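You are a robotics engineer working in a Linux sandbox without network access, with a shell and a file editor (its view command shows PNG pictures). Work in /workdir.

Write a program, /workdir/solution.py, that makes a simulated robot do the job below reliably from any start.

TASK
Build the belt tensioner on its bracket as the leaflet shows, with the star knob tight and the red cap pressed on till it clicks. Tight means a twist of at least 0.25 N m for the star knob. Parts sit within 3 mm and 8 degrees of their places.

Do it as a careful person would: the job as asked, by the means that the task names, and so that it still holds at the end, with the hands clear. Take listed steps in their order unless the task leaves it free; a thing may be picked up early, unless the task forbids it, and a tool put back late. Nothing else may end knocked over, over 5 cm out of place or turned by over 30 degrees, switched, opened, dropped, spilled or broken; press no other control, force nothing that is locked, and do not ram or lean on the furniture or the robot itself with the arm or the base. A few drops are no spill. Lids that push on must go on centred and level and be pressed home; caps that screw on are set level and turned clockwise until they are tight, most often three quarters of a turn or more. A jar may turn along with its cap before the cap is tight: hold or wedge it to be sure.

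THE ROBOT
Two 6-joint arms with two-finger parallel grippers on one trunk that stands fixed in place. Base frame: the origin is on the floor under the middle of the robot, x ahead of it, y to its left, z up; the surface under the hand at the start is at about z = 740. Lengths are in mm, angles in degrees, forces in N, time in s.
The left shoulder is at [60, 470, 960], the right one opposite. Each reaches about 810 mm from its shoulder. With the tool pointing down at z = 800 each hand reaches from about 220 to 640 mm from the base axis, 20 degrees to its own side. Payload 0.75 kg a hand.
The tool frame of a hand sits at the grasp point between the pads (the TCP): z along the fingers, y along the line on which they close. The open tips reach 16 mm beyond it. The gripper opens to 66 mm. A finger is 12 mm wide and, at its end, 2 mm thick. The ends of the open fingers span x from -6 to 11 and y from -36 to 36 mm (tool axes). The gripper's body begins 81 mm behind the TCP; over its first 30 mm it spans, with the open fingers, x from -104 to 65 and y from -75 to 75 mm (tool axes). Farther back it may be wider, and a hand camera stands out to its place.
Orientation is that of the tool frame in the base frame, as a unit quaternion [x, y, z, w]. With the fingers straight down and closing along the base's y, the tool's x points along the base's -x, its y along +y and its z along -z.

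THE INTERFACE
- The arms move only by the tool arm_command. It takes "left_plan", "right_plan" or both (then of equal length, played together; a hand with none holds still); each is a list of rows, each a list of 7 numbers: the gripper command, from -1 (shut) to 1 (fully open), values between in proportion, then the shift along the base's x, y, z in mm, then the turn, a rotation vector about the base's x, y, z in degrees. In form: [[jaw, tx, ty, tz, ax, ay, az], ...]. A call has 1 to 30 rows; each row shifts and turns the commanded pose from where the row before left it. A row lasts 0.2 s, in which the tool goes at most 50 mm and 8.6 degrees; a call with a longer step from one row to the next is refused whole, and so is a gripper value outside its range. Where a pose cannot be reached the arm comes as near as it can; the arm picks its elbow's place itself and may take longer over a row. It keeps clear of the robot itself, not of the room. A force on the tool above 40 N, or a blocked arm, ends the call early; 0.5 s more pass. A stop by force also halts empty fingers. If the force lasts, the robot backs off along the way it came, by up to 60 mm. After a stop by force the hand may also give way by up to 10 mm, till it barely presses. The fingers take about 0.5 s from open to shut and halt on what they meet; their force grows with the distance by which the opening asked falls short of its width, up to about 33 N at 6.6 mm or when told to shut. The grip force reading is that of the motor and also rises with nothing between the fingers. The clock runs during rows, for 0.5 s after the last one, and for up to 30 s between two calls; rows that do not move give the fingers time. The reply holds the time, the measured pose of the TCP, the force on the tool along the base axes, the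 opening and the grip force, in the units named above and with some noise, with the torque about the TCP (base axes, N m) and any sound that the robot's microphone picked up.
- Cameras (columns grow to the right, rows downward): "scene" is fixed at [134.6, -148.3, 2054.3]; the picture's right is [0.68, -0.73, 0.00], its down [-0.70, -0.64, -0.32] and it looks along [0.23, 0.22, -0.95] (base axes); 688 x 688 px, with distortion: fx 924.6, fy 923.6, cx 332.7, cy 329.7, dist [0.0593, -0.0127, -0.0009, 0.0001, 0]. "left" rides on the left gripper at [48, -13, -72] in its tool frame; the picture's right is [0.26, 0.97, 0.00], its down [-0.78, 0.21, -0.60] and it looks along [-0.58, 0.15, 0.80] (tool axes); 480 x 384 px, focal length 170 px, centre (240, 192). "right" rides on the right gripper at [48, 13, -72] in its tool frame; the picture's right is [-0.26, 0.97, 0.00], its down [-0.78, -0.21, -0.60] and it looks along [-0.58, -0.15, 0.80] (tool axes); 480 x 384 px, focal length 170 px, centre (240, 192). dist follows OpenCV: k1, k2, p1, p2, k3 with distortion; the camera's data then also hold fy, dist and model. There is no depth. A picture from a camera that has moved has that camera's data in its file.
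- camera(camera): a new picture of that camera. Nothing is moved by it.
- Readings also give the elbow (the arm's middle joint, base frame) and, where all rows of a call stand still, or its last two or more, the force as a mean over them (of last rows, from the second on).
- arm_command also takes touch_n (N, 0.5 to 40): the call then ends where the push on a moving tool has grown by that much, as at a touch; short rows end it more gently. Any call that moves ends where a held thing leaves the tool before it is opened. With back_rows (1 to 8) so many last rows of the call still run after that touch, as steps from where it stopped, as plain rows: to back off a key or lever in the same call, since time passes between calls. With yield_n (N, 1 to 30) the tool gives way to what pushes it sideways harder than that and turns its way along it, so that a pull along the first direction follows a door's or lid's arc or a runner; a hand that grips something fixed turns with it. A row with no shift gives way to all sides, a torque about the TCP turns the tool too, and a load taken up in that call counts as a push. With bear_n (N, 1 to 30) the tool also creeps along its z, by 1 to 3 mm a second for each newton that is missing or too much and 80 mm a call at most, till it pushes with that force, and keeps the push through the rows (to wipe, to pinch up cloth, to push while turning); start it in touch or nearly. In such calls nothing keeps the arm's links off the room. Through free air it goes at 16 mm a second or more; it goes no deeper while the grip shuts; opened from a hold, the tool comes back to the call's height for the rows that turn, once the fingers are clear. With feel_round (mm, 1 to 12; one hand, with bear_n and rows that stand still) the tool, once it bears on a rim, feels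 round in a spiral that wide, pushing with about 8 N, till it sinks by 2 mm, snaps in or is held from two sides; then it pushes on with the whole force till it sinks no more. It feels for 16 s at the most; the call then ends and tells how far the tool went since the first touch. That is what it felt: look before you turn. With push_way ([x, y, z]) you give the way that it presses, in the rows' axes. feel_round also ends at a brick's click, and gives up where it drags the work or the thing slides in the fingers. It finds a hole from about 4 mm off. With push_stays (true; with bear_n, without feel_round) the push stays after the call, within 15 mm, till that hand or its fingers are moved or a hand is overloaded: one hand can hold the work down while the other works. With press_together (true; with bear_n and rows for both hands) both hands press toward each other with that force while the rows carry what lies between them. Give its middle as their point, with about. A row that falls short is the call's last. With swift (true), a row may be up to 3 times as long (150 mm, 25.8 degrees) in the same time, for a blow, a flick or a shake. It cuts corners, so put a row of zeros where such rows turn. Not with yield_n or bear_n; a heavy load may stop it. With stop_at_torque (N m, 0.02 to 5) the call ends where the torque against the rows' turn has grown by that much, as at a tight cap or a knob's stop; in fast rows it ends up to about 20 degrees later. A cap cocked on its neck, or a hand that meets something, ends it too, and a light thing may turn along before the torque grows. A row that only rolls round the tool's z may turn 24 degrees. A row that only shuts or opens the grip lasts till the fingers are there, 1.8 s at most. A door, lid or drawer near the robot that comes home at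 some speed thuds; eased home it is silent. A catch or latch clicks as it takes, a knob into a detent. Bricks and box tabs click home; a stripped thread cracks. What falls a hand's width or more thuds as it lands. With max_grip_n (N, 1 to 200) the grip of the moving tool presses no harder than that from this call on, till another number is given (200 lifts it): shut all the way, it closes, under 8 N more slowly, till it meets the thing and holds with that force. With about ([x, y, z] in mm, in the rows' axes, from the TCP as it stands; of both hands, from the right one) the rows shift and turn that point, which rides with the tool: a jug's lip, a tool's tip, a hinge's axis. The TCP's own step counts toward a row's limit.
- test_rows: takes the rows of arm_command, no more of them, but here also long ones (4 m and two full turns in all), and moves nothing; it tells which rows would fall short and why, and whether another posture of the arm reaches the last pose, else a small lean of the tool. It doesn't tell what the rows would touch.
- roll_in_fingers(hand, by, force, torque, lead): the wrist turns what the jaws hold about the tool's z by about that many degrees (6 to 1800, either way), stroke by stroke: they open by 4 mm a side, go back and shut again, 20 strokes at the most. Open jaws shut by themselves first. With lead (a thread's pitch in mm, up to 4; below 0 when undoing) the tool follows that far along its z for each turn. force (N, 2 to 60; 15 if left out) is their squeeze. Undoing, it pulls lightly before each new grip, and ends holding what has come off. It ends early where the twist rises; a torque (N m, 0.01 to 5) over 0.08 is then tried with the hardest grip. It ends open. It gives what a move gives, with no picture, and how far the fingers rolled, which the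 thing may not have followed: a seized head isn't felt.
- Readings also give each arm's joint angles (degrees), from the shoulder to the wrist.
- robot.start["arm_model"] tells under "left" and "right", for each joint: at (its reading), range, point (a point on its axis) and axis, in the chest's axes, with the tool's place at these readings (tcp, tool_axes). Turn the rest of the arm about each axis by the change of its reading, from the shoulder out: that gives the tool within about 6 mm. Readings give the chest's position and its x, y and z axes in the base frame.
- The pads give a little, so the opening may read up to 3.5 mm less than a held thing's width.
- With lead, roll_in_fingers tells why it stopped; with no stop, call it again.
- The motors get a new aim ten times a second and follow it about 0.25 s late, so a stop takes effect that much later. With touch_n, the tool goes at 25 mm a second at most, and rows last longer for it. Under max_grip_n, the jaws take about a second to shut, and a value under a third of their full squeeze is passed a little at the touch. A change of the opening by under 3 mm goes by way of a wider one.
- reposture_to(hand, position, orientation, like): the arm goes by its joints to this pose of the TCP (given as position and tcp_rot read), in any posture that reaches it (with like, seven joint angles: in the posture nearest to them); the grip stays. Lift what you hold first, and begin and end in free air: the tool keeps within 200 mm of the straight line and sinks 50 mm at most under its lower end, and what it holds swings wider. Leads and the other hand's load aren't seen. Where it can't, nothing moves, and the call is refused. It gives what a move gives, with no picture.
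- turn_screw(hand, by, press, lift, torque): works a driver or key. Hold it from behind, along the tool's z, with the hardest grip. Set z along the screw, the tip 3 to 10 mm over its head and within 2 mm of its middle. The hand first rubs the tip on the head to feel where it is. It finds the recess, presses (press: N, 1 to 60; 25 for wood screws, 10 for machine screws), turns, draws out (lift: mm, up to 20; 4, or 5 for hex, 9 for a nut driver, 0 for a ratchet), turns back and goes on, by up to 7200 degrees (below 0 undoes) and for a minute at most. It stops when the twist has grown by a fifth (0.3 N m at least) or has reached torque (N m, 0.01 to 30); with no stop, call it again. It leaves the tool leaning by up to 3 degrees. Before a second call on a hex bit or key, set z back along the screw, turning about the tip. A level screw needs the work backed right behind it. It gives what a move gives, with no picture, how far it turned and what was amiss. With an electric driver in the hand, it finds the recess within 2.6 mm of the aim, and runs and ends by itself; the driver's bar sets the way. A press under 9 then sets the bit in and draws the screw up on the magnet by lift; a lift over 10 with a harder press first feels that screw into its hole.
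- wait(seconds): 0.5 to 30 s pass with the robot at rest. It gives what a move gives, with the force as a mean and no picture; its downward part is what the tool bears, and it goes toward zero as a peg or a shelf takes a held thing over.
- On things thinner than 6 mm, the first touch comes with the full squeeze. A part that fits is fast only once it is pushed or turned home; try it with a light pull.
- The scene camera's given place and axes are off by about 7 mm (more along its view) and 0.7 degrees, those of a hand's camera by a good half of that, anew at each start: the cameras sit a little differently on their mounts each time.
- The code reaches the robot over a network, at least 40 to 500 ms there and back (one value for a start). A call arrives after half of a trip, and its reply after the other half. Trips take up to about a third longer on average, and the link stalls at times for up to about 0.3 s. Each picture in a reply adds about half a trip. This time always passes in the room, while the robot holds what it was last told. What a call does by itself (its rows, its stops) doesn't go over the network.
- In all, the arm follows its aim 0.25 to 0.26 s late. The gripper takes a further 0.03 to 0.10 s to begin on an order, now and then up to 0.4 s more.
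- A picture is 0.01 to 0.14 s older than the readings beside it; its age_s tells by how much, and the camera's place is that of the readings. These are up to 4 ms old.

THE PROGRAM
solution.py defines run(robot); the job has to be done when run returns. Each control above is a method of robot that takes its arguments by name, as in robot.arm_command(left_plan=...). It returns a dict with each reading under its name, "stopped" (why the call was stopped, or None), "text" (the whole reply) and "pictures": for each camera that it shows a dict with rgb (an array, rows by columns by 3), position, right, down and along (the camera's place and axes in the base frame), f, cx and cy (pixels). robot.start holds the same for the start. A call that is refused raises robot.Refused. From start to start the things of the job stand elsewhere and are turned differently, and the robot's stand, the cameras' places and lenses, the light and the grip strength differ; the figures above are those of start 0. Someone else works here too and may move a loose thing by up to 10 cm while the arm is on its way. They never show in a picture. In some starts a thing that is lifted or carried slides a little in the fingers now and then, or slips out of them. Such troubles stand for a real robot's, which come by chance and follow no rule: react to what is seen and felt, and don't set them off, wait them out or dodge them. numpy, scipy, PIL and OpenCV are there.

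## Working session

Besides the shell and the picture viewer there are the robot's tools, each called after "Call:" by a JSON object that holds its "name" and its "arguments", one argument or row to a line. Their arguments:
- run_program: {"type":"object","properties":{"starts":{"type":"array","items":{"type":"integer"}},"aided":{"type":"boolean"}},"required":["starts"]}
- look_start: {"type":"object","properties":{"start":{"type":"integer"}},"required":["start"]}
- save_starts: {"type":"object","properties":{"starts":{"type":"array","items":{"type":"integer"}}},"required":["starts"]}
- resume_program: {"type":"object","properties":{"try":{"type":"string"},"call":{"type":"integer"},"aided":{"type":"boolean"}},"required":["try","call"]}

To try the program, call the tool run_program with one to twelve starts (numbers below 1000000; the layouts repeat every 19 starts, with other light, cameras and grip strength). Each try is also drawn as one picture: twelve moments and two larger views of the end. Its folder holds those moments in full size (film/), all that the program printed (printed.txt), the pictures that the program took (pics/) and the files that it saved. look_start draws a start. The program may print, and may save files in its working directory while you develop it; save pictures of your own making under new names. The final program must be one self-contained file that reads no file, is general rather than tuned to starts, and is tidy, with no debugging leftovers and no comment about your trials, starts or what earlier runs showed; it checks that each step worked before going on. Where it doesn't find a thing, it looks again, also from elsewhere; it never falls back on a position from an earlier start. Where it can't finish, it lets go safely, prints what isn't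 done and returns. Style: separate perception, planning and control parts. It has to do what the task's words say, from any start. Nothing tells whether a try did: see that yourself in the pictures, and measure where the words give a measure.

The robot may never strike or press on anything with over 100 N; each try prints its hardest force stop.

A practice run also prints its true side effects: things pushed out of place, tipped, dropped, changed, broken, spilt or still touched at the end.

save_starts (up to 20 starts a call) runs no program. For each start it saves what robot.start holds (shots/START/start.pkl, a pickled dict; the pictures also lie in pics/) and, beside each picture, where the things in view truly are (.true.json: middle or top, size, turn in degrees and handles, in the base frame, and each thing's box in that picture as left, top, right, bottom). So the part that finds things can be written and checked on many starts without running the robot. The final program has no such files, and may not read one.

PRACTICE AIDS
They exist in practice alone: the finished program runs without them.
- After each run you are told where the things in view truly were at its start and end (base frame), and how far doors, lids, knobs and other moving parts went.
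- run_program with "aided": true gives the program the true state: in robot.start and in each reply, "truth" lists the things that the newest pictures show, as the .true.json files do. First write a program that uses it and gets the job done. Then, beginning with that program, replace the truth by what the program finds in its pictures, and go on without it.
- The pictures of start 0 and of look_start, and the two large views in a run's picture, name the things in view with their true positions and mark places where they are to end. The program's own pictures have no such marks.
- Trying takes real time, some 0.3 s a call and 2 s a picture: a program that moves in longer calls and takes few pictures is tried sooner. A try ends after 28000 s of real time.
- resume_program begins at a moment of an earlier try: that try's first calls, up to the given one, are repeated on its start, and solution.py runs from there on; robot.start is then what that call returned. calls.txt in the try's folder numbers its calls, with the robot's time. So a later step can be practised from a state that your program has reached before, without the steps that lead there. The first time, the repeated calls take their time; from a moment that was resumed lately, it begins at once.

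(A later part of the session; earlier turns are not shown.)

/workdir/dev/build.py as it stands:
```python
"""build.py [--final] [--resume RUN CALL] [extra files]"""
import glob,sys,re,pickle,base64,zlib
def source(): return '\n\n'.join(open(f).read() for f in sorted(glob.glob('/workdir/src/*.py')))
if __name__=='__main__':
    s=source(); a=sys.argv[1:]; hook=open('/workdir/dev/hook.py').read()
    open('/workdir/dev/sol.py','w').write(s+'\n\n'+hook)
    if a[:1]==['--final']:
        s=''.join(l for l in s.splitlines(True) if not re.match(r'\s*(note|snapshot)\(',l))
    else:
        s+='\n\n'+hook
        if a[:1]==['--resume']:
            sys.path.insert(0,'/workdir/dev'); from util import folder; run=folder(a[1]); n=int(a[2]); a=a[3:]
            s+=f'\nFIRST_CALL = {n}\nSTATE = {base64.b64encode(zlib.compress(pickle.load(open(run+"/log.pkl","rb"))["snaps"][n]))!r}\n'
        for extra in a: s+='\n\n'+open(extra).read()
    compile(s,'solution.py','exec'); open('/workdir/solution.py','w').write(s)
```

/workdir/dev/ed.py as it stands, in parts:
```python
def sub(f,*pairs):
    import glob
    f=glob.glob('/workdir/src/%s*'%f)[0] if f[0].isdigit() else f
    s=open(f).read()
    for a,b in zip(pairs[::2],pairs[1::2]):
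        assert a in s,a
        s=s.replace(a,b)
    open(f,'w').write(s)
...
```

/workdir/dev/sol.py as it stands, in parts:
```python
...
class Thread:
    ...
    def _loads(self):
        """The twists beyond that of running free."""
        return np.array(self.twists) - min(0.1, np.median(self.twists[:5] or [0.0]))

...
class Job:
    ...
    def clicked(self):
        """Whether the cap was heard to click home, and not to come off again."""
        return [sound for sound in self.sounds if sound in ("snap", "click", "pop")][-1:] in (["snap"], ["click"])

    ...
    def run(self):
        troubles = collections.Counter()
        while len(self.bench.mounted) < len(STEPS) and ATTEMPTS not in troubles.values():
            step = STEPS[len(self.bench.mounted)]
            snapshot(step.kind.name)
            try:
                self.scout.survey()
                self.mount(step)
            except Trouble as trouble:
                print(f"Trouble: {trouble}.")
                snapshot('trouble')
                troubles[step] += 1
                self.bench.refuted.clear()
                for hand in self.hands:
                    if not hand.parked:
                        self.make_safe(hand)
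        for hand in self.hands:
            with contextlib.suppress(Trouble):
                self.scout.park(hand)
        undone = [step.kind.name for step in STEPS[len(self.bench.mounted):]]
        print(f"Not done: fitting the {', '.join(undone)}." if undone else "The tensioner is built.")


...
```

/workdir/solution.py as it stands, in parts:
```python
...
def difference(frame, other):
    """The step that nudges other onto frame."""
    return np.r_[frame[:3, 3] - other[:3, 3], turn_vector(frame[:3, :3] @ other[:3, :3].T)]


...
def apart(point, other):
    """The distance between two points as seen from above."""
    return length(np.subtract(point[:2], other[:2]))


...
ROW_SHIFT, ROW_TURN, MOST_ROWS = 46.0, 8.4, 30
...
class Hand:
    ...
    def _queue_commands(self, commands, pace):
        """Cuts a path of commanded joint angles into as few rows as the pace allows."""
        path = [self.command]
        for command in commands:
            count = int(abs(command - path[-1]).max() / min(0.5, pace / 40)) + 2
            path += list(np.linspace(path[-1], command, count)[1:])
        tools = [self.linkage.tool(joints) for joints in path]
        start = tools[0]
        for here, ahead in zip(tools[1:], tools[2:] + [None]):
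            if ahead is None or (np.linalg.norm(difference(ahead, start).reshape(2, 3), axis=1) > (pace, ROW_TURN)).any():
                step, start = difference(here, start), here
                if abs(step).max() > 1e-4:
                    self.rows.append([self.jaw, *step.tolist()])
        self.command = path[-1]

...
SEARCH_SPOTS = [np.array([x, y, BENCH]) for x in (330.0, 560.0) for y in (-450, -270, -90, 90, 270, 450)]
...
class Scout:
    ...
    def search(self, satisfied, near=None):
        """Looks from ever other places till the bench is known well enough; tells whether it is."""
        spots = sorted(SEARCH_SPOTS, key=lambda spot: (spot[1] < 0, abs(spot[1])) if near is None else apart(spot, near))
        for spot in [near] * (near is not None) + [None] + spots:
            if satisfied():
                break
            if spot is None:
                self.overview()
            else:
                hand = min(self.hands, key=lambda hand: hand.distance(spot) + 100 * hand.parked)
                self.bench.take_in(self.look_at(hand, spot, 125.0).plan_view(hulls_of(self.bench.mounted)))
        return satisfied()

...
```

```bash
cd /workdir && cat dev/ed.py dev/hook.py dev/ev.sh dev/p.sh; cat dev/drops.py; ls dev runs | head -120
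```

```text
def sub(f,*pairs):
    import glob
    f=glob.glob('/workdir/src/%s*'%f)[0] if f[0].isdigit() else f
    s=open(f).read()
    for a,b in zip(pairs[::2],pairs[1::2]):
        assert a in s,a
        s=s.replace(a,b)
    open(f,'w').write(s)
def between(f,a,b,new):
    import glob
    f=glob.glob('/workdir/src/%s*'%f)[0] if f[0].isdigit() else f
    s=open(f).read(); i=s.index(a); j=s.index(b,i) if b else len(s)
    open(f,'w').write(s[:i]+new+s[j:])
# ---- development hook
import pickle, io, base64, time, traceback, zlib
np.set_printoptions(linewidth=200, suppress=True, precision=2)
LOG = []; FITS = []
class ROBOT: n = 0; truth = None; t0 = 0
class Proxy:
    def __init__(s, r): s.r = r; s.start = r.start; s.Refused = r.Refused; s.n = globals().get('FIRST_CALL', 0); s.t0 = time.time(); s.truth = None; s.last = r.start
    def __getattr__(s, name):
        def call(**k):
            o = getattr(s.r, name)(**k); s.n += 1
            H = {h.name: dict(command=h.command.copy(), aim=h.aim.copy(), drag=h.lag.drag.copy(), friction=h.lag.friction.copy(), pressing=h.pressing, errors=h.calibration.errors.copy()) for h in JOB.hands} if 'JOB' in globals() else {}
            LOG.append((s.n, name, k, o, H))
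            if 'truth' in o: s.truth = o['truth']
            if 'left_position' in o: s.last = o
            ex = {a: b for a, b in o.items() if not a.startswith(('left_', 'right_', 'chest', 'text', 'truth', 'pict', 'time_s', 'taken')) and 'allow' not in a and 'so far' not in a and b is not None}
            if ex: print('  !', s.n, name, ex)
            return o
        return call
class _P(pickle.Pickler):
    def persistent_id(s, o):
        if isinstance(o, Proxy): return ('robot', '')
        if isinstance(o, Kind): return ('kind', o.name)
        if o is AXLE_HANDLE: return ('class', 'AXLE_HANDLE')
        if isinstance(o, type) and o.__module__ == Kind.__module__ and globals().get(o.__name__) is o: return ('class', o.__name__)
class _U(pickle.Unpickler):
    def persistent_load(s, p):
        return ROBOT if p[0] == 'robot' else globals()[p[1]] if p[0] == 'class' else [k for k in EDGES_OF if k.name == p[1]][0]
def freeze(o):
    f = io.BytesIO(); _P(f).dump(o); return f.getvalue()
def thaw(b): return _U(io.BytesIO(b)).load()
SNAPS = {}
def snapshot(tag):
    SNAPS[ROBOT.n] = freeze(JOB); print(f'== call {ROBOT.n} real {time.time() - ROBOT.t0:.0f}s: {tag}')
def note(*a): print(f'[{ROBOT.n}]', *[round(x, 2) if isinstance(x, float) else x.ravel() if isinstance(x, np.ndarray) else x for x in a])
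def fits(n=1): return ' '.join(f"{f['matched']}/{f['shown']}" for f in FITS[-n:])
def best_fit(n): f = max(FITS[-n:], key=lambda f: f['matched'] / max(1, f['shown'])); return f"{f['matched']}/{f['shown']}"
def listing(parts): return [(p.kind.name.split()[-1], p.middle[:2].round()) for p in parts]
def truth_of(name):
    return [(t['centre'], t['foot_top_z'], t['yaw'], t['tilt']) for t in (ROBOT.truth or []) if t['name'] == name]
_refine = EdgeFit.refine
def _logged(s, *a, **k):
    _refine(s, *a, **k); tr = s._trace(s.unknowns, s.hidden); off, ok = tr.search(2) if len(tr.points) else (np.zeros(0), np.zeros(0, bool)); c = s.view(s.unknowns)
    FITS.append(dict(n=ROBOT.n, model=s.model.__name__, pixels=tr.pixels, off=off, ok=ok, matched=s.matched, shown=s.shown, hidden=np.packbits(s.hidden), view=c.frame, focal=c.focal, centre=c.centre, camera=s.picture.camera.frame, sd=np.sqrt(np.diag(s.covariance))))
    return s
EdgeFit.refine = _logged
def run(robot):
    global ROBOT, JOB
    ROBOT = Proxy(robot); LOG.append((ROBOT.n, 'start', {}, robot.start, {}))
    try:
        JOB = thaw(zlib.decompress(base64.b64decode(STATE))) if 'STATE' in globals() else Job(ROBOT)
        globals().get('experiment', Job.run)(JOB)
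    except Exception:
        traceback.print_exc(file=__import__('sys').stdout)
    finally:
        snapshot('end'); pickle.dump(dict(log=LOG, fits=FITS, snaps=SNAPS), open('log.pkl', 'wb'))
    if globals().get('QUIET', True): print(' ' * 3000)
#!/bin/bash
# ev.sh RUN : the notable events of all starts of a run
for d in /workdir/runs/$(printf %03d $1)_start*; do s=${d##*start}; echo "--- $s $(/workdir/dev/p.sh $1_$s | grep ': end' | cut -c4-)"
/workdir/dev/p.sh $1_$s 400 | sed 's/ \[(\[.*//' | grep "Trouble\|Error\|^ !\|None$\|None \[\]\|searched\|tight False\|Not done\|EVENT" | grep -v "\] arm \|{'heard': 'snap'}\|so far\|seated" | cut -c1-${2:-150} | head -${3:-14}; done
#!/bin/bash
# p.sh RUN[_startN] [width]: print log compactly
r=${1%%_*}; s=${1#*_}; [ "$s" = "$1" ] && s='*'
cat /workdir/runs/$(printf %03d $r)_start$s/printed.txt | sed 's/array//g; s/np.float64//g; s/  */ /g; s/\[ /[/g; s/ \]/]/g' | cut -c1-${2:-170} | grep -v '^ *$' | grep -v '^ [~^]' | grep -v "{'stops so far"
# practice harness: lets go of carried parts at random rows
_send = Hand.send; _travel = Hand.travel; RNG = []; DROPPED = collections.Counter()
def travel(s, joints, posts):
    s.carrying = bool(s.held)
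    try: _travel(s, joints, posts)
    finally: s.carrying = False
def send(s):
    if not RNG: RNG.append(np.random.default_rng(int(abs(ROBOT.start['left_position'][0]) * 10)))
    g = RNG[0]
    if getattr(s, 'carrying', False) and s.held and 6 < len(s.rows) and DROPPED[len(JOB.bench.mounted)] < 2 and g.random() < (0.7 if s.held.kind is KNOB else 0.45):
        DROPPED[len(JOB.bench.mounted)] += 1
        i = int(g.integers(0, min(len(s.rows), 14) - 4)); name = s.held.kind.name
        for r in s.rows[i:i + 2]: r[0] = min(1.0, 2 * (s.gap + 7) / FULL_GAP - 1)
        try: return _send(s)
        finally: note('DROP', name, i, s.tool[:3, 3], truth_of(name))
    return _send(s)
Hand.send = send; Hand.travel = travel
dev:
an1.py
an10.py
an11.py
an2.py
an3.py
an4.py
an5.py
an6.py
an7.py
an8.py
an9.py
build.py
cal_bracket.py
cal_finger.py
cal_kin.py
dims.py
dims2.py
drops.py
dropstat.py
ed.py
ev.sh
fit0.py
gen_hard.py
hard.py
hard_1.pkl
hard_2.pkl
hook.py
knobgrips.py
lag.py
lag2.py
lag3.py
lagdata.pkl
layouts.pkl
layouts.py
lint.py
masks.py
moves.py
p.sh
poses.pkl
probe_lib.py
replay.py
show.py
slides.py
slips.py
sol.py
stats.py
support.py
test_hand.py
test_plan.py
test_scene.py
util.py
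why.py
x1.py
x2.py
x3.py
x4.py

runs:
002_start5
003_start0
004_start0
004_start9
005_start1
006_start1
007_start2
007_start9
008_start9
009_start1
010_start10
011_start10
012_start10
013_start10
014_start10
015_start10
016_start10
017_start10
018_start10
019_start10
020_start10
021_start10
022_start10
023_start10
024_start10
025_start10
026_start10
027_start0
027_start2
028_start0
028_start2
029_start39
029_start41
029_start42
029_start43
029_start44
029_start45
029_start46
029_start47
029_start49
029_start51
029_start53
029_start55
030_start0
034_start102
034_start105
034_start107
034_start109
034_start111
034_start112
034_start113
034_start125
034_start41
034_start42
034_start47
034_start55
035_start102
035_start209
035_start210
035_start211
035_start212
```

```bash
cd /workdir && cat > /tmp/e.py <<'E'
import sys; sys.path.insert(0,'/workdir/dev')
from ed import *
sub('70',
'''        start = tools[0]
        for here, ahead in zip(tools[1:], tools[2:] + [None]):
            if ahead is None or (np.linalg.norm(difference(ahead, start).reshape(2, 3), axis=1) > (pace, ROW_TURN)).any():
''','''        start, limits = tools[0], (pace, ROW_TURN)
        for here, ahead in zip(tools[1:], tools[2:] + [None]):
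            if ahead is None or (np.linalg.norm(difference(ahead, start).reshape(2, 3), axis=1) > limits).any():
''')
sub('80',
'''        spots = sorted(SEARCH_SPOTS, key=lambda spot: (spot[1] < 0, abs(spot[1])) if near is None else apart(spot, near))
''','''        spots = sorted(SEARCH_SPOTS,
                       key=lambda spot: (spot[1] < 0, abs(spot[1])) if near is None else apart(spot, near))
''')
E
python3 /tmp/e.py && python3 dev/build.py --final && awk 'length>120{print FILENAME": "FNR": "length}' solution.py; python3 dev/lint.py; wc solution.py; grep -n "#" solution.py | grep -v "====" | cut -c1-170 | head -80; cp solution.py dev/final_v1.py
```

```text
once: []
undefined: set()
washer_edges {'eye'}
bearing_edges {'eye'}
idler_edges {'eye'}
lifted_cap_edges {'eye'}
[]
 2020 11128 97651 solution.py
25:# Geometry helpers (lengths in mm, angles in degrees, poses as 4 x 4 matrices)
110:# The things of the job
114:WORK_AREA = (190.0, 810.0, -620.0, 640.0)  # x from, x to, y from, y to
117:# The bracket's frame lies on the bench under the stud, square to the robot.
122:# The tensioner arm's frame lies under its pivot hole, with x toward the axle.
131:    floor: float  # how far the fingertips stay above the part's foot
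132:    depth: float = 3.2  # how far up the fingers the middle of the grip lies
133:    at: float = 0.0  # its place along the part's x
134:    yaw_step: int = 12  # the turn from one way of taking it to the next
135:    toll: float = 0.0  # how much worse it is than the best handle
136:    play: float = 18.0  # how much wider the fingers open
169:KNOB_FALLEN = pose((0.0, 9.0, 7.5), turn((52.0, 0.0, 0.0)))  # resting on the rims of its hub and its star
170:KNOB_SPINS = (-15, 0, 15, 30)  # spread over one of its six lobes
179:    fall: float = 0.0  # the last stretch, where the fingers cannot follow it
242:# The robot's build
247:PINCH = np.array([2.6, 0.0, 15.4])  # where the fingertips meet, in the tool frame
249:# Sections through a finger: z, x from, x to, inner and outer face beyond half the gap.
254:# Boxes (x, y and z spans) round the gripper's body, the hand camera and the block opposite.
257:PLATFORM_FRONT, PLATFORM_TOP = 160.0, 815.0  # the robot's own base
258:PLATFORM_BERTH = 26.0  # the arms refuse to come closer to it than this
339:# Perception: cameras, and finding things by colour
347:# What may show of each kind of part in its colour: white walls are often too shaded, and the knob may have fallen over.
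423:    on_bench: float  # the share of its surroundings that is bare bench or bracket
553:# Perception: measuring things by their edges
554:#
555:# An edge sample is a row of ten numbers: a point, the way the edge runs, the way its
556:# colour channel rises across it, and that channel.
559:EDGE_NOISE = 0.5  # pixels, for one sample
560:FAINTEST_EDGE = np.array([7.0, 2.5, 5.0, 5.0, 5.0, 5.0])  # grey levels per pixel, by channel
785:        information = np.eye(count + 1) / 0.3 ** 2  # the last unknown: how far glare moves all edges
808:# Perception: where a hand and its camera really are
898:# Perception: what is known of the bench, and what a hand's picture adds to it
910:        self.refuted = []  # sightings that a close look did not bear out
1038:# Planning
1043:JOINT_EASE = np.array([5.0, 7.0, 22.0, 25.0, 14.0, 10.0])  # closer than this to a limit costs
1045:RAISE = np.array([0.0, -1.0, 0.3, 0.0, 0.7, 0.0]) / 8  # lifts a hand that is far out by about 1 mm
1048:BEST_LEAN = 25.0  # the camera looks straight down on the fingertips
1051:MOST_SLANT = 0.23  # the slope of the line on which the fingers close
1052:CATCH_TURN = 40.0  # the turn within which the knob's thread takes
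1053:STROKE_STEP = 10  # the turn from one pose of a stroke to the next
1289:# Control
1292:DROOP = np.array([0.0, 1.4, 0.7, 0.0, 0.3, 0.0])  # how far joints hang behind their command
1293:STICTION = np.array([0.1, 0.9, 0.3, 0.12, 0.2, 0.12])  # how far friction holds them back
1294:TAKE_UP = np.array([0.12, 0.15, 0.45, 0.4, 0.5, 0.4])  # the turn over which friction builds up
1295:SCATTER = np.array([0.05, 0.12, 0.15, 0.1, 0.12, 0.1])  # how much their place of rest varies
1296:WANDER = np.array([0.5, 0.5, 0.8, 0.08, 0.08, 0.08])  # how much the commanded pose seems to shift in a move
1298:CARRYING_PACE = 24.0  # mm in a row
1313:        self.doubt = np.diag(np.r_[np.zeros(6), 0.05 + 0.15 * STICTION] ** 2)  # of the pose, then of the friction
1314:        self.drag = np.zeros(6)  # the share of its friction that each joint has taken up, and which way
1346:        self.held = self.grip = None  # the part in the fingers, and how it was taken
1347:        self.hold = self.first_hold = None  # its frame in the tool's: now, and when it was taken
1348:        self.mishaps = []  # the postures in which something went wrong
1507:# The job: looking for things
1510:# Views of the bracket: how far short of it and how high, the tool's lean and turn, the gap.
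1514:LYING_FLAT, PROPPED_UP = (0.6, 0.2), (6.0, 12.0)  # how far a loose part's height and tilt may be off
1626:# The job: taking, carrying and putting down
1753:# The job: mounting the parts
1756:TIGHT = 0.25  # N m
1757:FREE_TURN, MOST_TURN = 1400.0, 2700.0  # a little short of the length of the knob's thread, and well beyond it
1758:LIGHT_PUSH, HARD_PUSH = 10.0, 24.0  # how far the command may lie beyond a loose part, and beyond the cap
1759:MOST_PROUD = 3.0  # how far above its seat a part may seem to be
1760:ATTEMPTS = 8  # at one step
1790:        self.carried_for = None  # the last step whose part has been on its way to its post
```

Call:
{"name": "run_program", "arguments": {
  "starts": [2000,2001,2002,2003,2004,2005,2006,2007,2008,2009,2010,2011],
  "aided": false
}}

```text
start 2000: the program ran to its end; ended at 487 s after 272 calls; force stops 0; side effects: none; picture: runs/044_start2000/film.png
truly, at the start (base frame, mm): flanged bush middle [688.0, 314.0, 750.0], turned -124.0 degrees; tensioner arm middle [382.0, 380.0, 771.0], turned 73.0 degrees; clamp washer middle [471.0, 231.0, 744.0], turned -52.0 degrees; axle spacer middle [549.0, 187.0, 745.0], turned -106.0 degrees; sealed bearing middle [534.0, -163.0, 745.0], turned 146.0 degrees; flanged idler middle [611.0, -96.0, 755.0], turned 64.0 degrees; sealed bearing middle [447.0, -253.0, 745.0], turned 129.0 degrees; star knob middle [574.0, 253.0, 752.0], turned 70.0 degrees; retaining cap middle [429.0, 78.0, 747.0], turned -59.0 degrees
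truly, at the end (base frame, mm): tensioner arm middle [521.0, 51.0, 787.0], turned -89.0 degrees; clamp washer middle [520.0, 95.0, 774.0], turned -74.0 degrees; axle spacer middle [521.0, 5.0, 775.0], turned -109.0 degrees; flanged idler middle [521.0, 6.0, 795.0], turned 82.0 degrees; sealed bearing middle [521.0, 5.0, 805.0], turned 150.0 degrees; star knob middle [520.0, 95.0, 789.0], turned 6.0 degrees; retaining cap middle [521.0, 5.0, 818.0], turned -74.0 degrees
The tensioner is built.

start 2001: the program ran to its end; ended at 607 s after 310 calls; force stops 0; side effects: none; picture: runs/044_start2001/film.png
truly, at the start (base frame, mm): flanged bush middle [431.0, 98.0, 750.0], turned -78.0 degrees; tensioner arm middle [459.0, 399.0, 771.0], turned -162.0 degrees; clamp washer middle [398.0, -95.0, 744.0], turned -137.0 degrees; axle spacer middle [543.0, -358.0, 745.0], turned 70.0 degrees; sealed bearing middle [574.0, -183.0, 745.0], turned 125.0 degrees; flanged idler middle [613.0, -311.0, 755.0], turned -44.0 degrees; sealed bearing middle [440.0, -360.0, 745.0], turned 167.0 degrees; star knob middle [572.0, 62.0, 752.0], turned 51.0 degrees; retaining cap middle [316.0, -182.0, 747.0], turned -50.0 degrees
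truly, at the end (base frame, mm): tensioner arm middle [520.0, -49.0, 787.0], turned -91.0 degrees; clamp washer middle [520.0, -5.0, 774.0], turned -158.0 degrees; sealed bearing middle [520.0, -94.0, 805.0], turned 128.0 degrees; flanged idler middle [520.0, -94.0, 795.0], turned -2.0 degrees; star knob middle [520.0, -5.0, 789.0], turned -13.0 degrees; retaining cap middle [520.0, -94.0, 818.0], turned -92.0 degrees
The tensioner is built.

start 2002: the program ran to its end; ended at 586 s after 311 calls; force stops 0; side effects: none; picture: runs/044_start2002/film.png
truly, at the start (base frame, mm): flanged bush middle [488.0, 267.0, 750.0], turned -28.0 degrees; tensioner arm middle [518.0, 45.0, 771.0], turned 163.0 degrees; clamp washer middle [646.0, -212.0, 744.0], turned 32.0 degrees; axle spacer middle [610.0, -107.0, 745.0], turned 91.0 degrees; sealed bearing middle [433.0, -288.0, 745.0], turned 179.0 degrees; flanged idler middle [473.0, -396.0, 755.0], turned 103.0 degrees; sealed bearing middle [415.0, -138.0, 745.0], turned -42.0 degrees; star knob middle [283.0, 39.0, 752.0], turned 35.0 degrees; retaining cap middle [586.0, -321.0, 747.0], turned 45.0 degrees
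truly, at the end (base frame, mm): flanged bush middle [520.0, -105.0, 760.0], turned -116.0 degrees; tensioner arm middle [520.0, -149.0, 787.0], turned -90.0 degrees; clamp washer middle [520.0, -105.0, 774.0], turned 49.0 degrees; axle spacer middle [520.0, -195.0, 775.0], turned 75.0 degrees; sealed bearing middle [520.0, -194.0, 805.0], turned 171.0 degrees; flanged idler middle [520.0, -195.0, 795.0], turned 106.0 degrees; sealed bearing middle [520.0, -195.0, 785.0], turned -46.0 degrees; star knob middle [520.0, -105.0, 789.0], turned -73.0 degrees; retaining cap middle [520.0, -194.0, 818.0], turned 73.0 degrees
The tensioner is built.

start 2003: the program ran to its end; ended at 476 s after 263 calls; force stops 0; side effects: none; picture: runs/044_start2003/film.png
truly, at the start (base frame, mm): flanged bush middle [349.0, 165.0, 750.0], turned 68.0 degrees; tensioner arm middle [577.0, 307.0, 771.0], turned -154.0 degrees; clamp washer middle [583.0, 215.0, 744.0], turned 73.0 degrees; axle spacer middle [628.0, -65.0, 745.0], turned 30.0 degrees; sealed bearing middle [405.0, 186.0, 745.0], turned 4.0 degrees; flanged idler middle [527.0, -139.0, 755.0], turned 0.0 degrees; sealed bearing middle [442.0, -145.0, 745.0], turned 59.0 degrees; star knob middle [435.0, -53.0, 752.0], turned 85.0 degrees; retaining cap middle [513.0, 195.0, 747.0], turned 142.0 degrees
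truly, at the end (base frame, mm): tensioner arm middle [521.0, 50.0, 787.0], turned -89.0 degrees; clamp washer middle [520.0, 94.0, 774.0], turned 55.0 degrees; flanged idler middle [521.0, 4.0, 795.0], turned 17.0 degrees; sealed bearing middle [521.0, 4.0, 805.0], turned 44.0 degrees; star knob middle [520.0, 95.0, 789.0], turned 54.0 degrees; retaining cap middle [521.0, 5.0, 818.0], turned 115.0 degrees
The tensioner is built.

start 2004: the program ran to its end; ended at 556 s after 317 calls; force stops 0; side effects: none; picture: runs/044_start2004/film.png
truly, at the start (base frame, mm): flanged bush middle [578.0, 124.0, 750.0], turned 70.0 degrees; tensioner arm middle [429.0, 374.0, 771.0], turned 167.0 degrees; clamp washer middle [413.0, 237.0, 744.0], turned -55.0 degrees; axle spacer middle [350.0, -123.0, 745.0], turned 71.0 degrees; sealed bearing middle [538.0, -192.0, 745.0], turned 30.0 degrees; flanged idler middle [639.0, -41.0, 755.0], turned 32.0 degrees; sealed bearing middle [585.0, -249.0, 745.0], turned 1.0 degrees; star knob middle [434.0, 120.0, 752.0], turned 70.0 degrees; retaining cap middle [434.0, -257.0, 747.0], turned -6.0 degrees
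truly, at the end (base frame, mm): tensioner arm middle [520.0, -49.0, 787.0], turned -90.0 degrees; clamp washer middle [520.0, -5.0, 774.0], turned -56.0 degrees; sealed bearing middle [520.0, -95.0, 785.0], turned 36.0 degrees; flanged idler middle [520.0, -95.0, 795.0], turned 75.0 degrees; sealed bearing middle [520.0, -94.0, 805.0], turned 19.0 degrees; star knob middle [520.0, -5.0, 789.0], turned -32.0 degrees; retaining cap middle [520.0, -95.0, 818.0], turned 33.0 degrees
The tensioner is built.

start 2005: the program ran to its end; ended at 458 s after 255 calls; force stops 0; side effects: none; picture: runs/044_start2005/film.png
truly, at the start (base frame, mm): flanged bush middle [637.0, 107.0, 750.0], turned 45.0 degrees; tensioner arm middle [576.0, 263.0, 771.0], turned -52.0 degrees; clamp washer middle [376.0, 118.0, 744.0], turned 156.0 degrees; axle spacer middle [444.0, -13.0, 745.0], turned -83.0 degrees; sealed bearing middle [349.0, -54.0, 745.0], turned -8.0 degrees; flanged idler middle [597.0, -97.0, 755.0], turned 65.0 degrees; sealed bearing middle [446.0, -105.0, 745.0], turned -38.0 degrees; star knob middle [469.0, 398.0, 752.0], turned -66.0 degrees; retaining cap middle [433.0, 41.0, 747.0], turned 54.0 degrees
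truly, at the end (base frame, mm): tensioner arm middle [520.0, 51.0, 787.0], turned -89.0 degrees; clamp washer middle [521.0, 95.0, 774.0], turned 147.0 degrees; sealed bearing middle [521.0, 6.0, 785.0], turned 16.0 degrees; flanged idler middle [521.0, 6.0, 795.0], turned 70.0 degrees; sealed bearing middle [521.0, 6.0, 805.0], turned -15.0 degrees; star knob middle [520.0, 95.0, 789.0], turned -179.0 degrees; retaining cap middle [521.0, 6.0, 818.0], turned 49.0 degrees
The tensioner is built.

start 2006: the program ran to its end; ended at 638 s after 315 calls; force stops 0; side effects: none; picture: runs/044_start2006/film.png
truly, at the start (base frame, mm): flanged bush middle [363.0, 83.0, 750.0], turned 5.0 degrees; tensioner arm middle [601.0, 131.0, 771.0], turned -29.0 degrees; clamp washer middle [466.0, 202.0, 744.0], turned 11.0 degrees; axle spacer middle [581.0, -197.0, 745.0], turned 30.0 degrees; sealed bearing middle [314.0, -64.0, 745.0], turned -92.0 degrees; flanged idler middle [468.0, -337.0, 755.0], turned 111.0 degrees; sealed bearing middle [555.0, -257.0, 745.0], turned 114.0 degrees; star knob middle [393.0, 283.0, 752.0], turned -91.0 degrees; retaining cap middle [613.0, 51.0, 747.0], turned 94.0 degrees
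truly, at the end (base frame, mm): flanged bush middle [520.0, -5.0, 760.0], turned 36.0 degrees; tensioner arm middle [520.0, -49.0, 787.0], turned -90.0 degrees; clamp washer middle [520.0, -6.0, 774.0], turned 16.0 degrees; flanged idler middle [520.0, -94.0, 795.0], turned 155.0 degrees; sealed bearing middle [520.0, -95.0, 805.0], turned 129.0 degrees; star knob middle [520.0, -5.0, 789.0], turned 144.0 degrees; retaining cap middle [520.0, -95.0, 818.0], turned 37.0 degrees
The tensioner is built.

start 2007: the program ran to its end; ended at 535 s after 255 calls; force stops 0; side effects: none; picture: runs/044_start2007/film.png
truly, at the start (base frame, mm): flanged bush middle [274.0, 299.0, 750.0], turned -105.0 degrees; tensioner arm middle [448.0, 256.0, 771.0], turned 144.0 degrees; clamp washer middle [606.0, 274.0, 744.0], turned 156.0 degrees; axle spacer middle [600.0, -176.0, 745.0], turned 153.0 degrees; sealed bearing middle [620.0, 215.0, 745.0], turned 4.0 degrees; flanged idler middle [475.0, -52.0, 755.0], turned 83.0 degrees; sealed bearing middle [601.0, -60.0, 745.0], turned -36.0 degrees; star knob middle [642.0, 367.0, 752.0], turned -164.0 degrees; retaining cap middle [339.0, -182.0, 747.0], turned 90.0 degrees
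truly, at the end (base frame, mm): tensioner arm middle [521.0, 101.0, 787.0], turned -89.0 degrees; clamp washer middle [520.0, 144.0, 774.0], turned 126.0 degrees; sealed bearing middle [521.0, 55.0, 805.0], turned -27.0 degrees; flanged idler middle [521.0, 55.0, 795.0], turned 109.0 degrees; star knob middle [520.0, 145.0, 789.0], turned 127.0 degrees; retaining cap middle [521.0, 55.0, 818.0], turned 41.0 degrees
The tensioner is built.

start 2008: the program ran to its end; ended at 506 s after 273 calls; force stops 0; side effects: none; picture: runs/044_start2008/film.png
truly, at the start (base frame, mm): flanged bush middle [405.0, 70.0, 750.0], turned 23.0 degrees; tensioner arm middle [522.0, 191.0, 771.0], turned -65.0 degrees; clamp washer middle [609.0, 371.0, 744.0], turned 23.0 degrees; axle spacer middle [597.0, -291.0, 745.0], turned 61.0 degrees; sealed bearing middle [489.0, -190.0, 745.0], turned 70.0 degrees; flanged idler middle [351.0, -47.0, 755.0], turned 138.0 degrees; sealed bearing middle [576.0, -178.0, 745.0], turned 93.0 degrees; star knob middle [655.0, 181.0, 752.0], turned 10.0 degrees; retaining cap middle [331.0, -147.0, 747.0], turned 84.0 degrees
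truly, at the end (base frame, mm): tensioner arm middle [520.0, -50.0, 787.0], turned -91.0 degrees; clamp washer middle [520.0, -5.0, 774.0], turned -23.0 degrees; sealed bearing middle [520.0, -96.0, 785.0], turned 61.0 degrees; flanged idler middle [520.0, -96.0, 795.0], turned 156.0 degrees; sealed bearing middle [520.0, -95.0, 805.0], turned 102.0 degrees; star knob middle [520.0, -5.0, 789.0], turned -62.0 degrees; retaining cap middle [520.0, -95.0, 818.0], turned 54.0 degrees
The tensioner is built.

start 2009: the program ran to its end; ended at 655 s after 288 calls; force stops 0; side effects: none; picture: runs/044_start2009/film.png
truly, at the start (base frame, mm): flanged bush middle [419.0, 127.0, 750.0], turned 130.0 degrees; tensioner arm middle [625.0, 215.0, 771.0], turned 133.0 degrees; clamp washer middle [437.0, 196.0, 744.0], turned -168.0 degrees; axle spacer middle [398.0, -39.0, 745.0], turned -168.0 degrees; sealed bearing middle [643.0, -294.0, 745.0], turned -20.0 degrees; flanged idler middle [609.0, -69.0, 755.0], turned 15.0 degrees; sealed bearing middle [396.0, -236.0, 745.0], turned -85.0 degrees; star knob middle [528.0, 226.0, 752.0], turned -63.0 degrees; retaining cap middle [289.0, -59.0, 747.0], turned -129.0 degrees
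truly, at the end (base frame, mm): tensioner arm middle [520.0, 100.0, 787.0], turned -91.0 degrees; clamp washer middle [521.0, 145.0, 774.0], turned -178.0 degrees; sealed bearing middle [519.0, 55.0, 805.0], turned 20.0 degrees; flanged idler middle [519.0, 55.0, 795.0], turned 23.0 degrees; star knob middle [520.0, 145.0, 789.0], turned -116.0 degrees; retaining cap middle [519.0, 55.0, 818.0], turned -93.0 degrees
Trouble: the sealed bearing does not lie right in the fingers.
The tensioner is built.

start 2010: the program ran to its end; ended at 565 s after 268 calls; force stops 0; side effects: none; picture: runs/044_start2010/film.png
truly, at the start (base frame, mm): flanged bush middle [690.0, 228.0, 750.0], turned -147.0 degrees; tensioner arm middle [515.0, 336.0, 771.0], turned -133.0 degrees; clamp washer middle [621.0, 89.0, 744.0], turned 130.0 degrees; axle spacer middle [441.0, -52.0, 745.0], turned -100.0 degrees; sealed bearing middle [517.0, -27.0, 745.0], turned 173.0 degrees; flanged idler middle [553.0, -193.0, 755.0], turned 96.0 degrees; sealed bearing middle [375.0, -148.0, 745.0], turned 86.0 degrees; star knob middle [301.0, 289.0, 752.0], turned -42.0 degrees; retaining cap middle [394.0, 90.0, 747.0], turned -113.0 degrees
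truly, at the end (base frame, mm): tensioner arm middle [520.0, 151.0, 787.0], turned -90.0 degrees; clamp washer middle [520.0, 195.0, 774.0], turned 158.0 degrees; sealed bearing middle [520.0, 106.0, 805.0], turned -169.0 degrees; flanged idler middle [520.0, 105.0, 795.0], turned -176.0 degrees; star knob middle [520.0, 195.0, 789.0], turned -144.0 degrees; retaining cap middle [520.0, 105.0, 818.0], turned -108.0 degrees
The tensioner is built.

start 2011: the program ran to its end; ended at 563 s after 299 calls; force stops 0; side effects: none; picture: runs/044_start2011/film.png
truly, at the start (base frame, mm): flanged bush middle [429.0, 233.0, 750.0], turned -120.0 degrees; tensioner arm middle [531.0, 424.0, 771.0], turned 115.0 degrees; clamp washer middle [627.0, 206.0, 744.0], turned 93.0 degrees; axle spacer middle [617.0, -33.0, 745.0], turned 138.0 degrees; sealed bearing middle [500.0, -130.0, 745.0], turned 176.0 degrees; flanged idler middle [511.0, -11.0, 755.0], turned 102.0 degrees; sealed bearing middle [308.0, 33.0, 745.0], turned 103.0 degrees; star knob middle [323.0, 347.0, 752.0], turned -39.0 degrees; retaining cap middle [431.0, -244.0, 747.0], turned 155.0 degrees
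truly, at the end (base frame, mm): tensioner arm middle [520.0, 151.0, 787.0], turned -90.0 degrees; clamp washer middle [521.0, 195.0, 774.0], turned 98.0 degrees; sealed bearing middle [520.0, 105.0, 805.0], turned -122.0 degrees; flanged idler middle [520.0, 105.0, 795.0], turned 123.0 degrees; star knob middle [520.0, 195.0, 789.0], turned -95.0 degrees; retaining cap middle [520.0, 105.0, 818.0], turned -169.0 degrees
The tensioner is built.
```

View /workdir/runs/044_start2009/film.png

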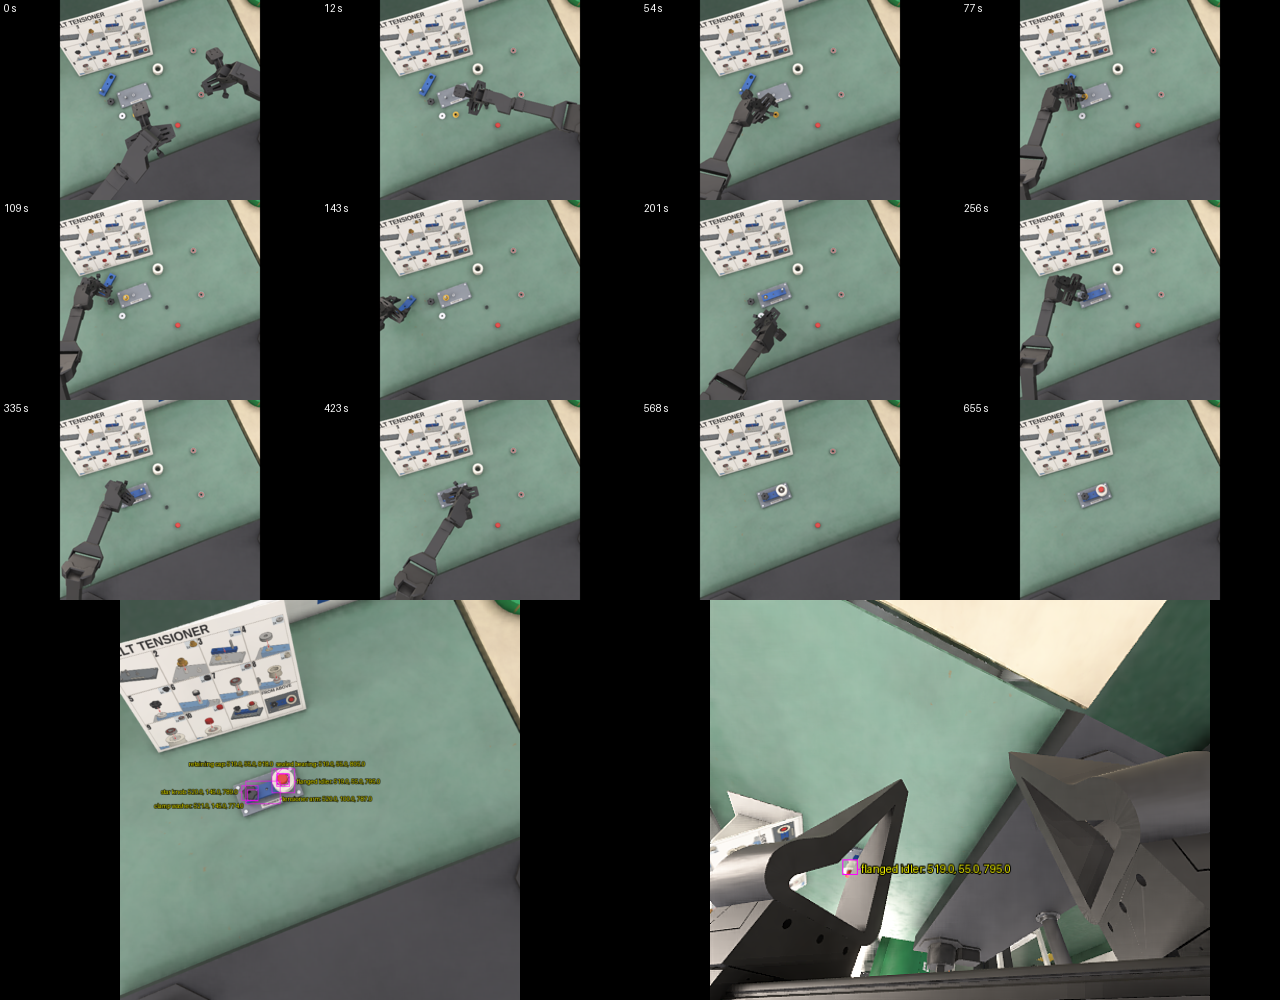

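```bash
cd /workdir; ls runs/044_start2009 runs/044_start2009/film; ls runs/044_start2009/pics | wc -l; sed -n 1,5p runs/044_start2009/calls.txt | cut -c1-400; sed -n 120,135p runs/044_start2009/calls.txt | cut -c1-400; df -h /workdir | tail -1
```

```text
runs/044_start2009:
calls.txt
film
film.png
pics
printed.txt
solution.py

runs/044_start2009/film:
00_0s.png
01_12s.png
02_54s.png
03_77s.png
04_109s.png
05_143s.png
06_201s.png
07_256s.png
08_335s.png
09_423s.png
10_568s.png
11_655s.png
152
1 0.3 s camera
2 4.0 s arm_command
3 6.4 s arm_command
4 6.9 s camera
5 12.4 s arm_command
120 248.1 s camera
121 250.2 s arm_command
122 251.7 s arm_command
123 254.0 s arm_command
124 256.3 s arm_command
125 259.2 s arm_command
126 263.0 s arm_command
127 263.4 s camera
128 266.5 s arm_command
129 267.9 s arm_command
130 274.1 s arm_command
131 280.8 s arm_command
132 282.3 s arm_command
133 288.5 s arm_command
134 295.4 s arm_command
135 301.6 s arm_command
/dev/vda        252G   11G   72G  13% /
```

```bash
cd /workdir && cat > /tmp/e.py <<'E'
import sys; sys.path.insert(0,'/workdir/dev')
from ed import *
sub('90','_loads(','loads(',
'''        print(f"Not done: fitting the {', '.join(undone)}." if undone else "The tensioner is built.")
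''','''        if undone:
            print(f"Not done: fitting the {', '.join(undone)}.")
        else:
            print(f"The tensioner is built: the knob took {self.thread.loads().max():.2f} N m and the cap clicked.")
''')
E
python3 /tmp/e.py && grep -n "loads(" src/90* && python3 dev/build.py
```

```text
22:    def loads(self):
27:        return self.turned + further < FREE_TURN and (self.loads()[-1:] < TIGHT / 2).all()
31:        margins = np.maximum(self.loads() - TIGHT, 0.0)
283:            print(f"The tensioner is built: the knob took {self.thread.loads().max():.2f} N m and the cap clicked.")
```

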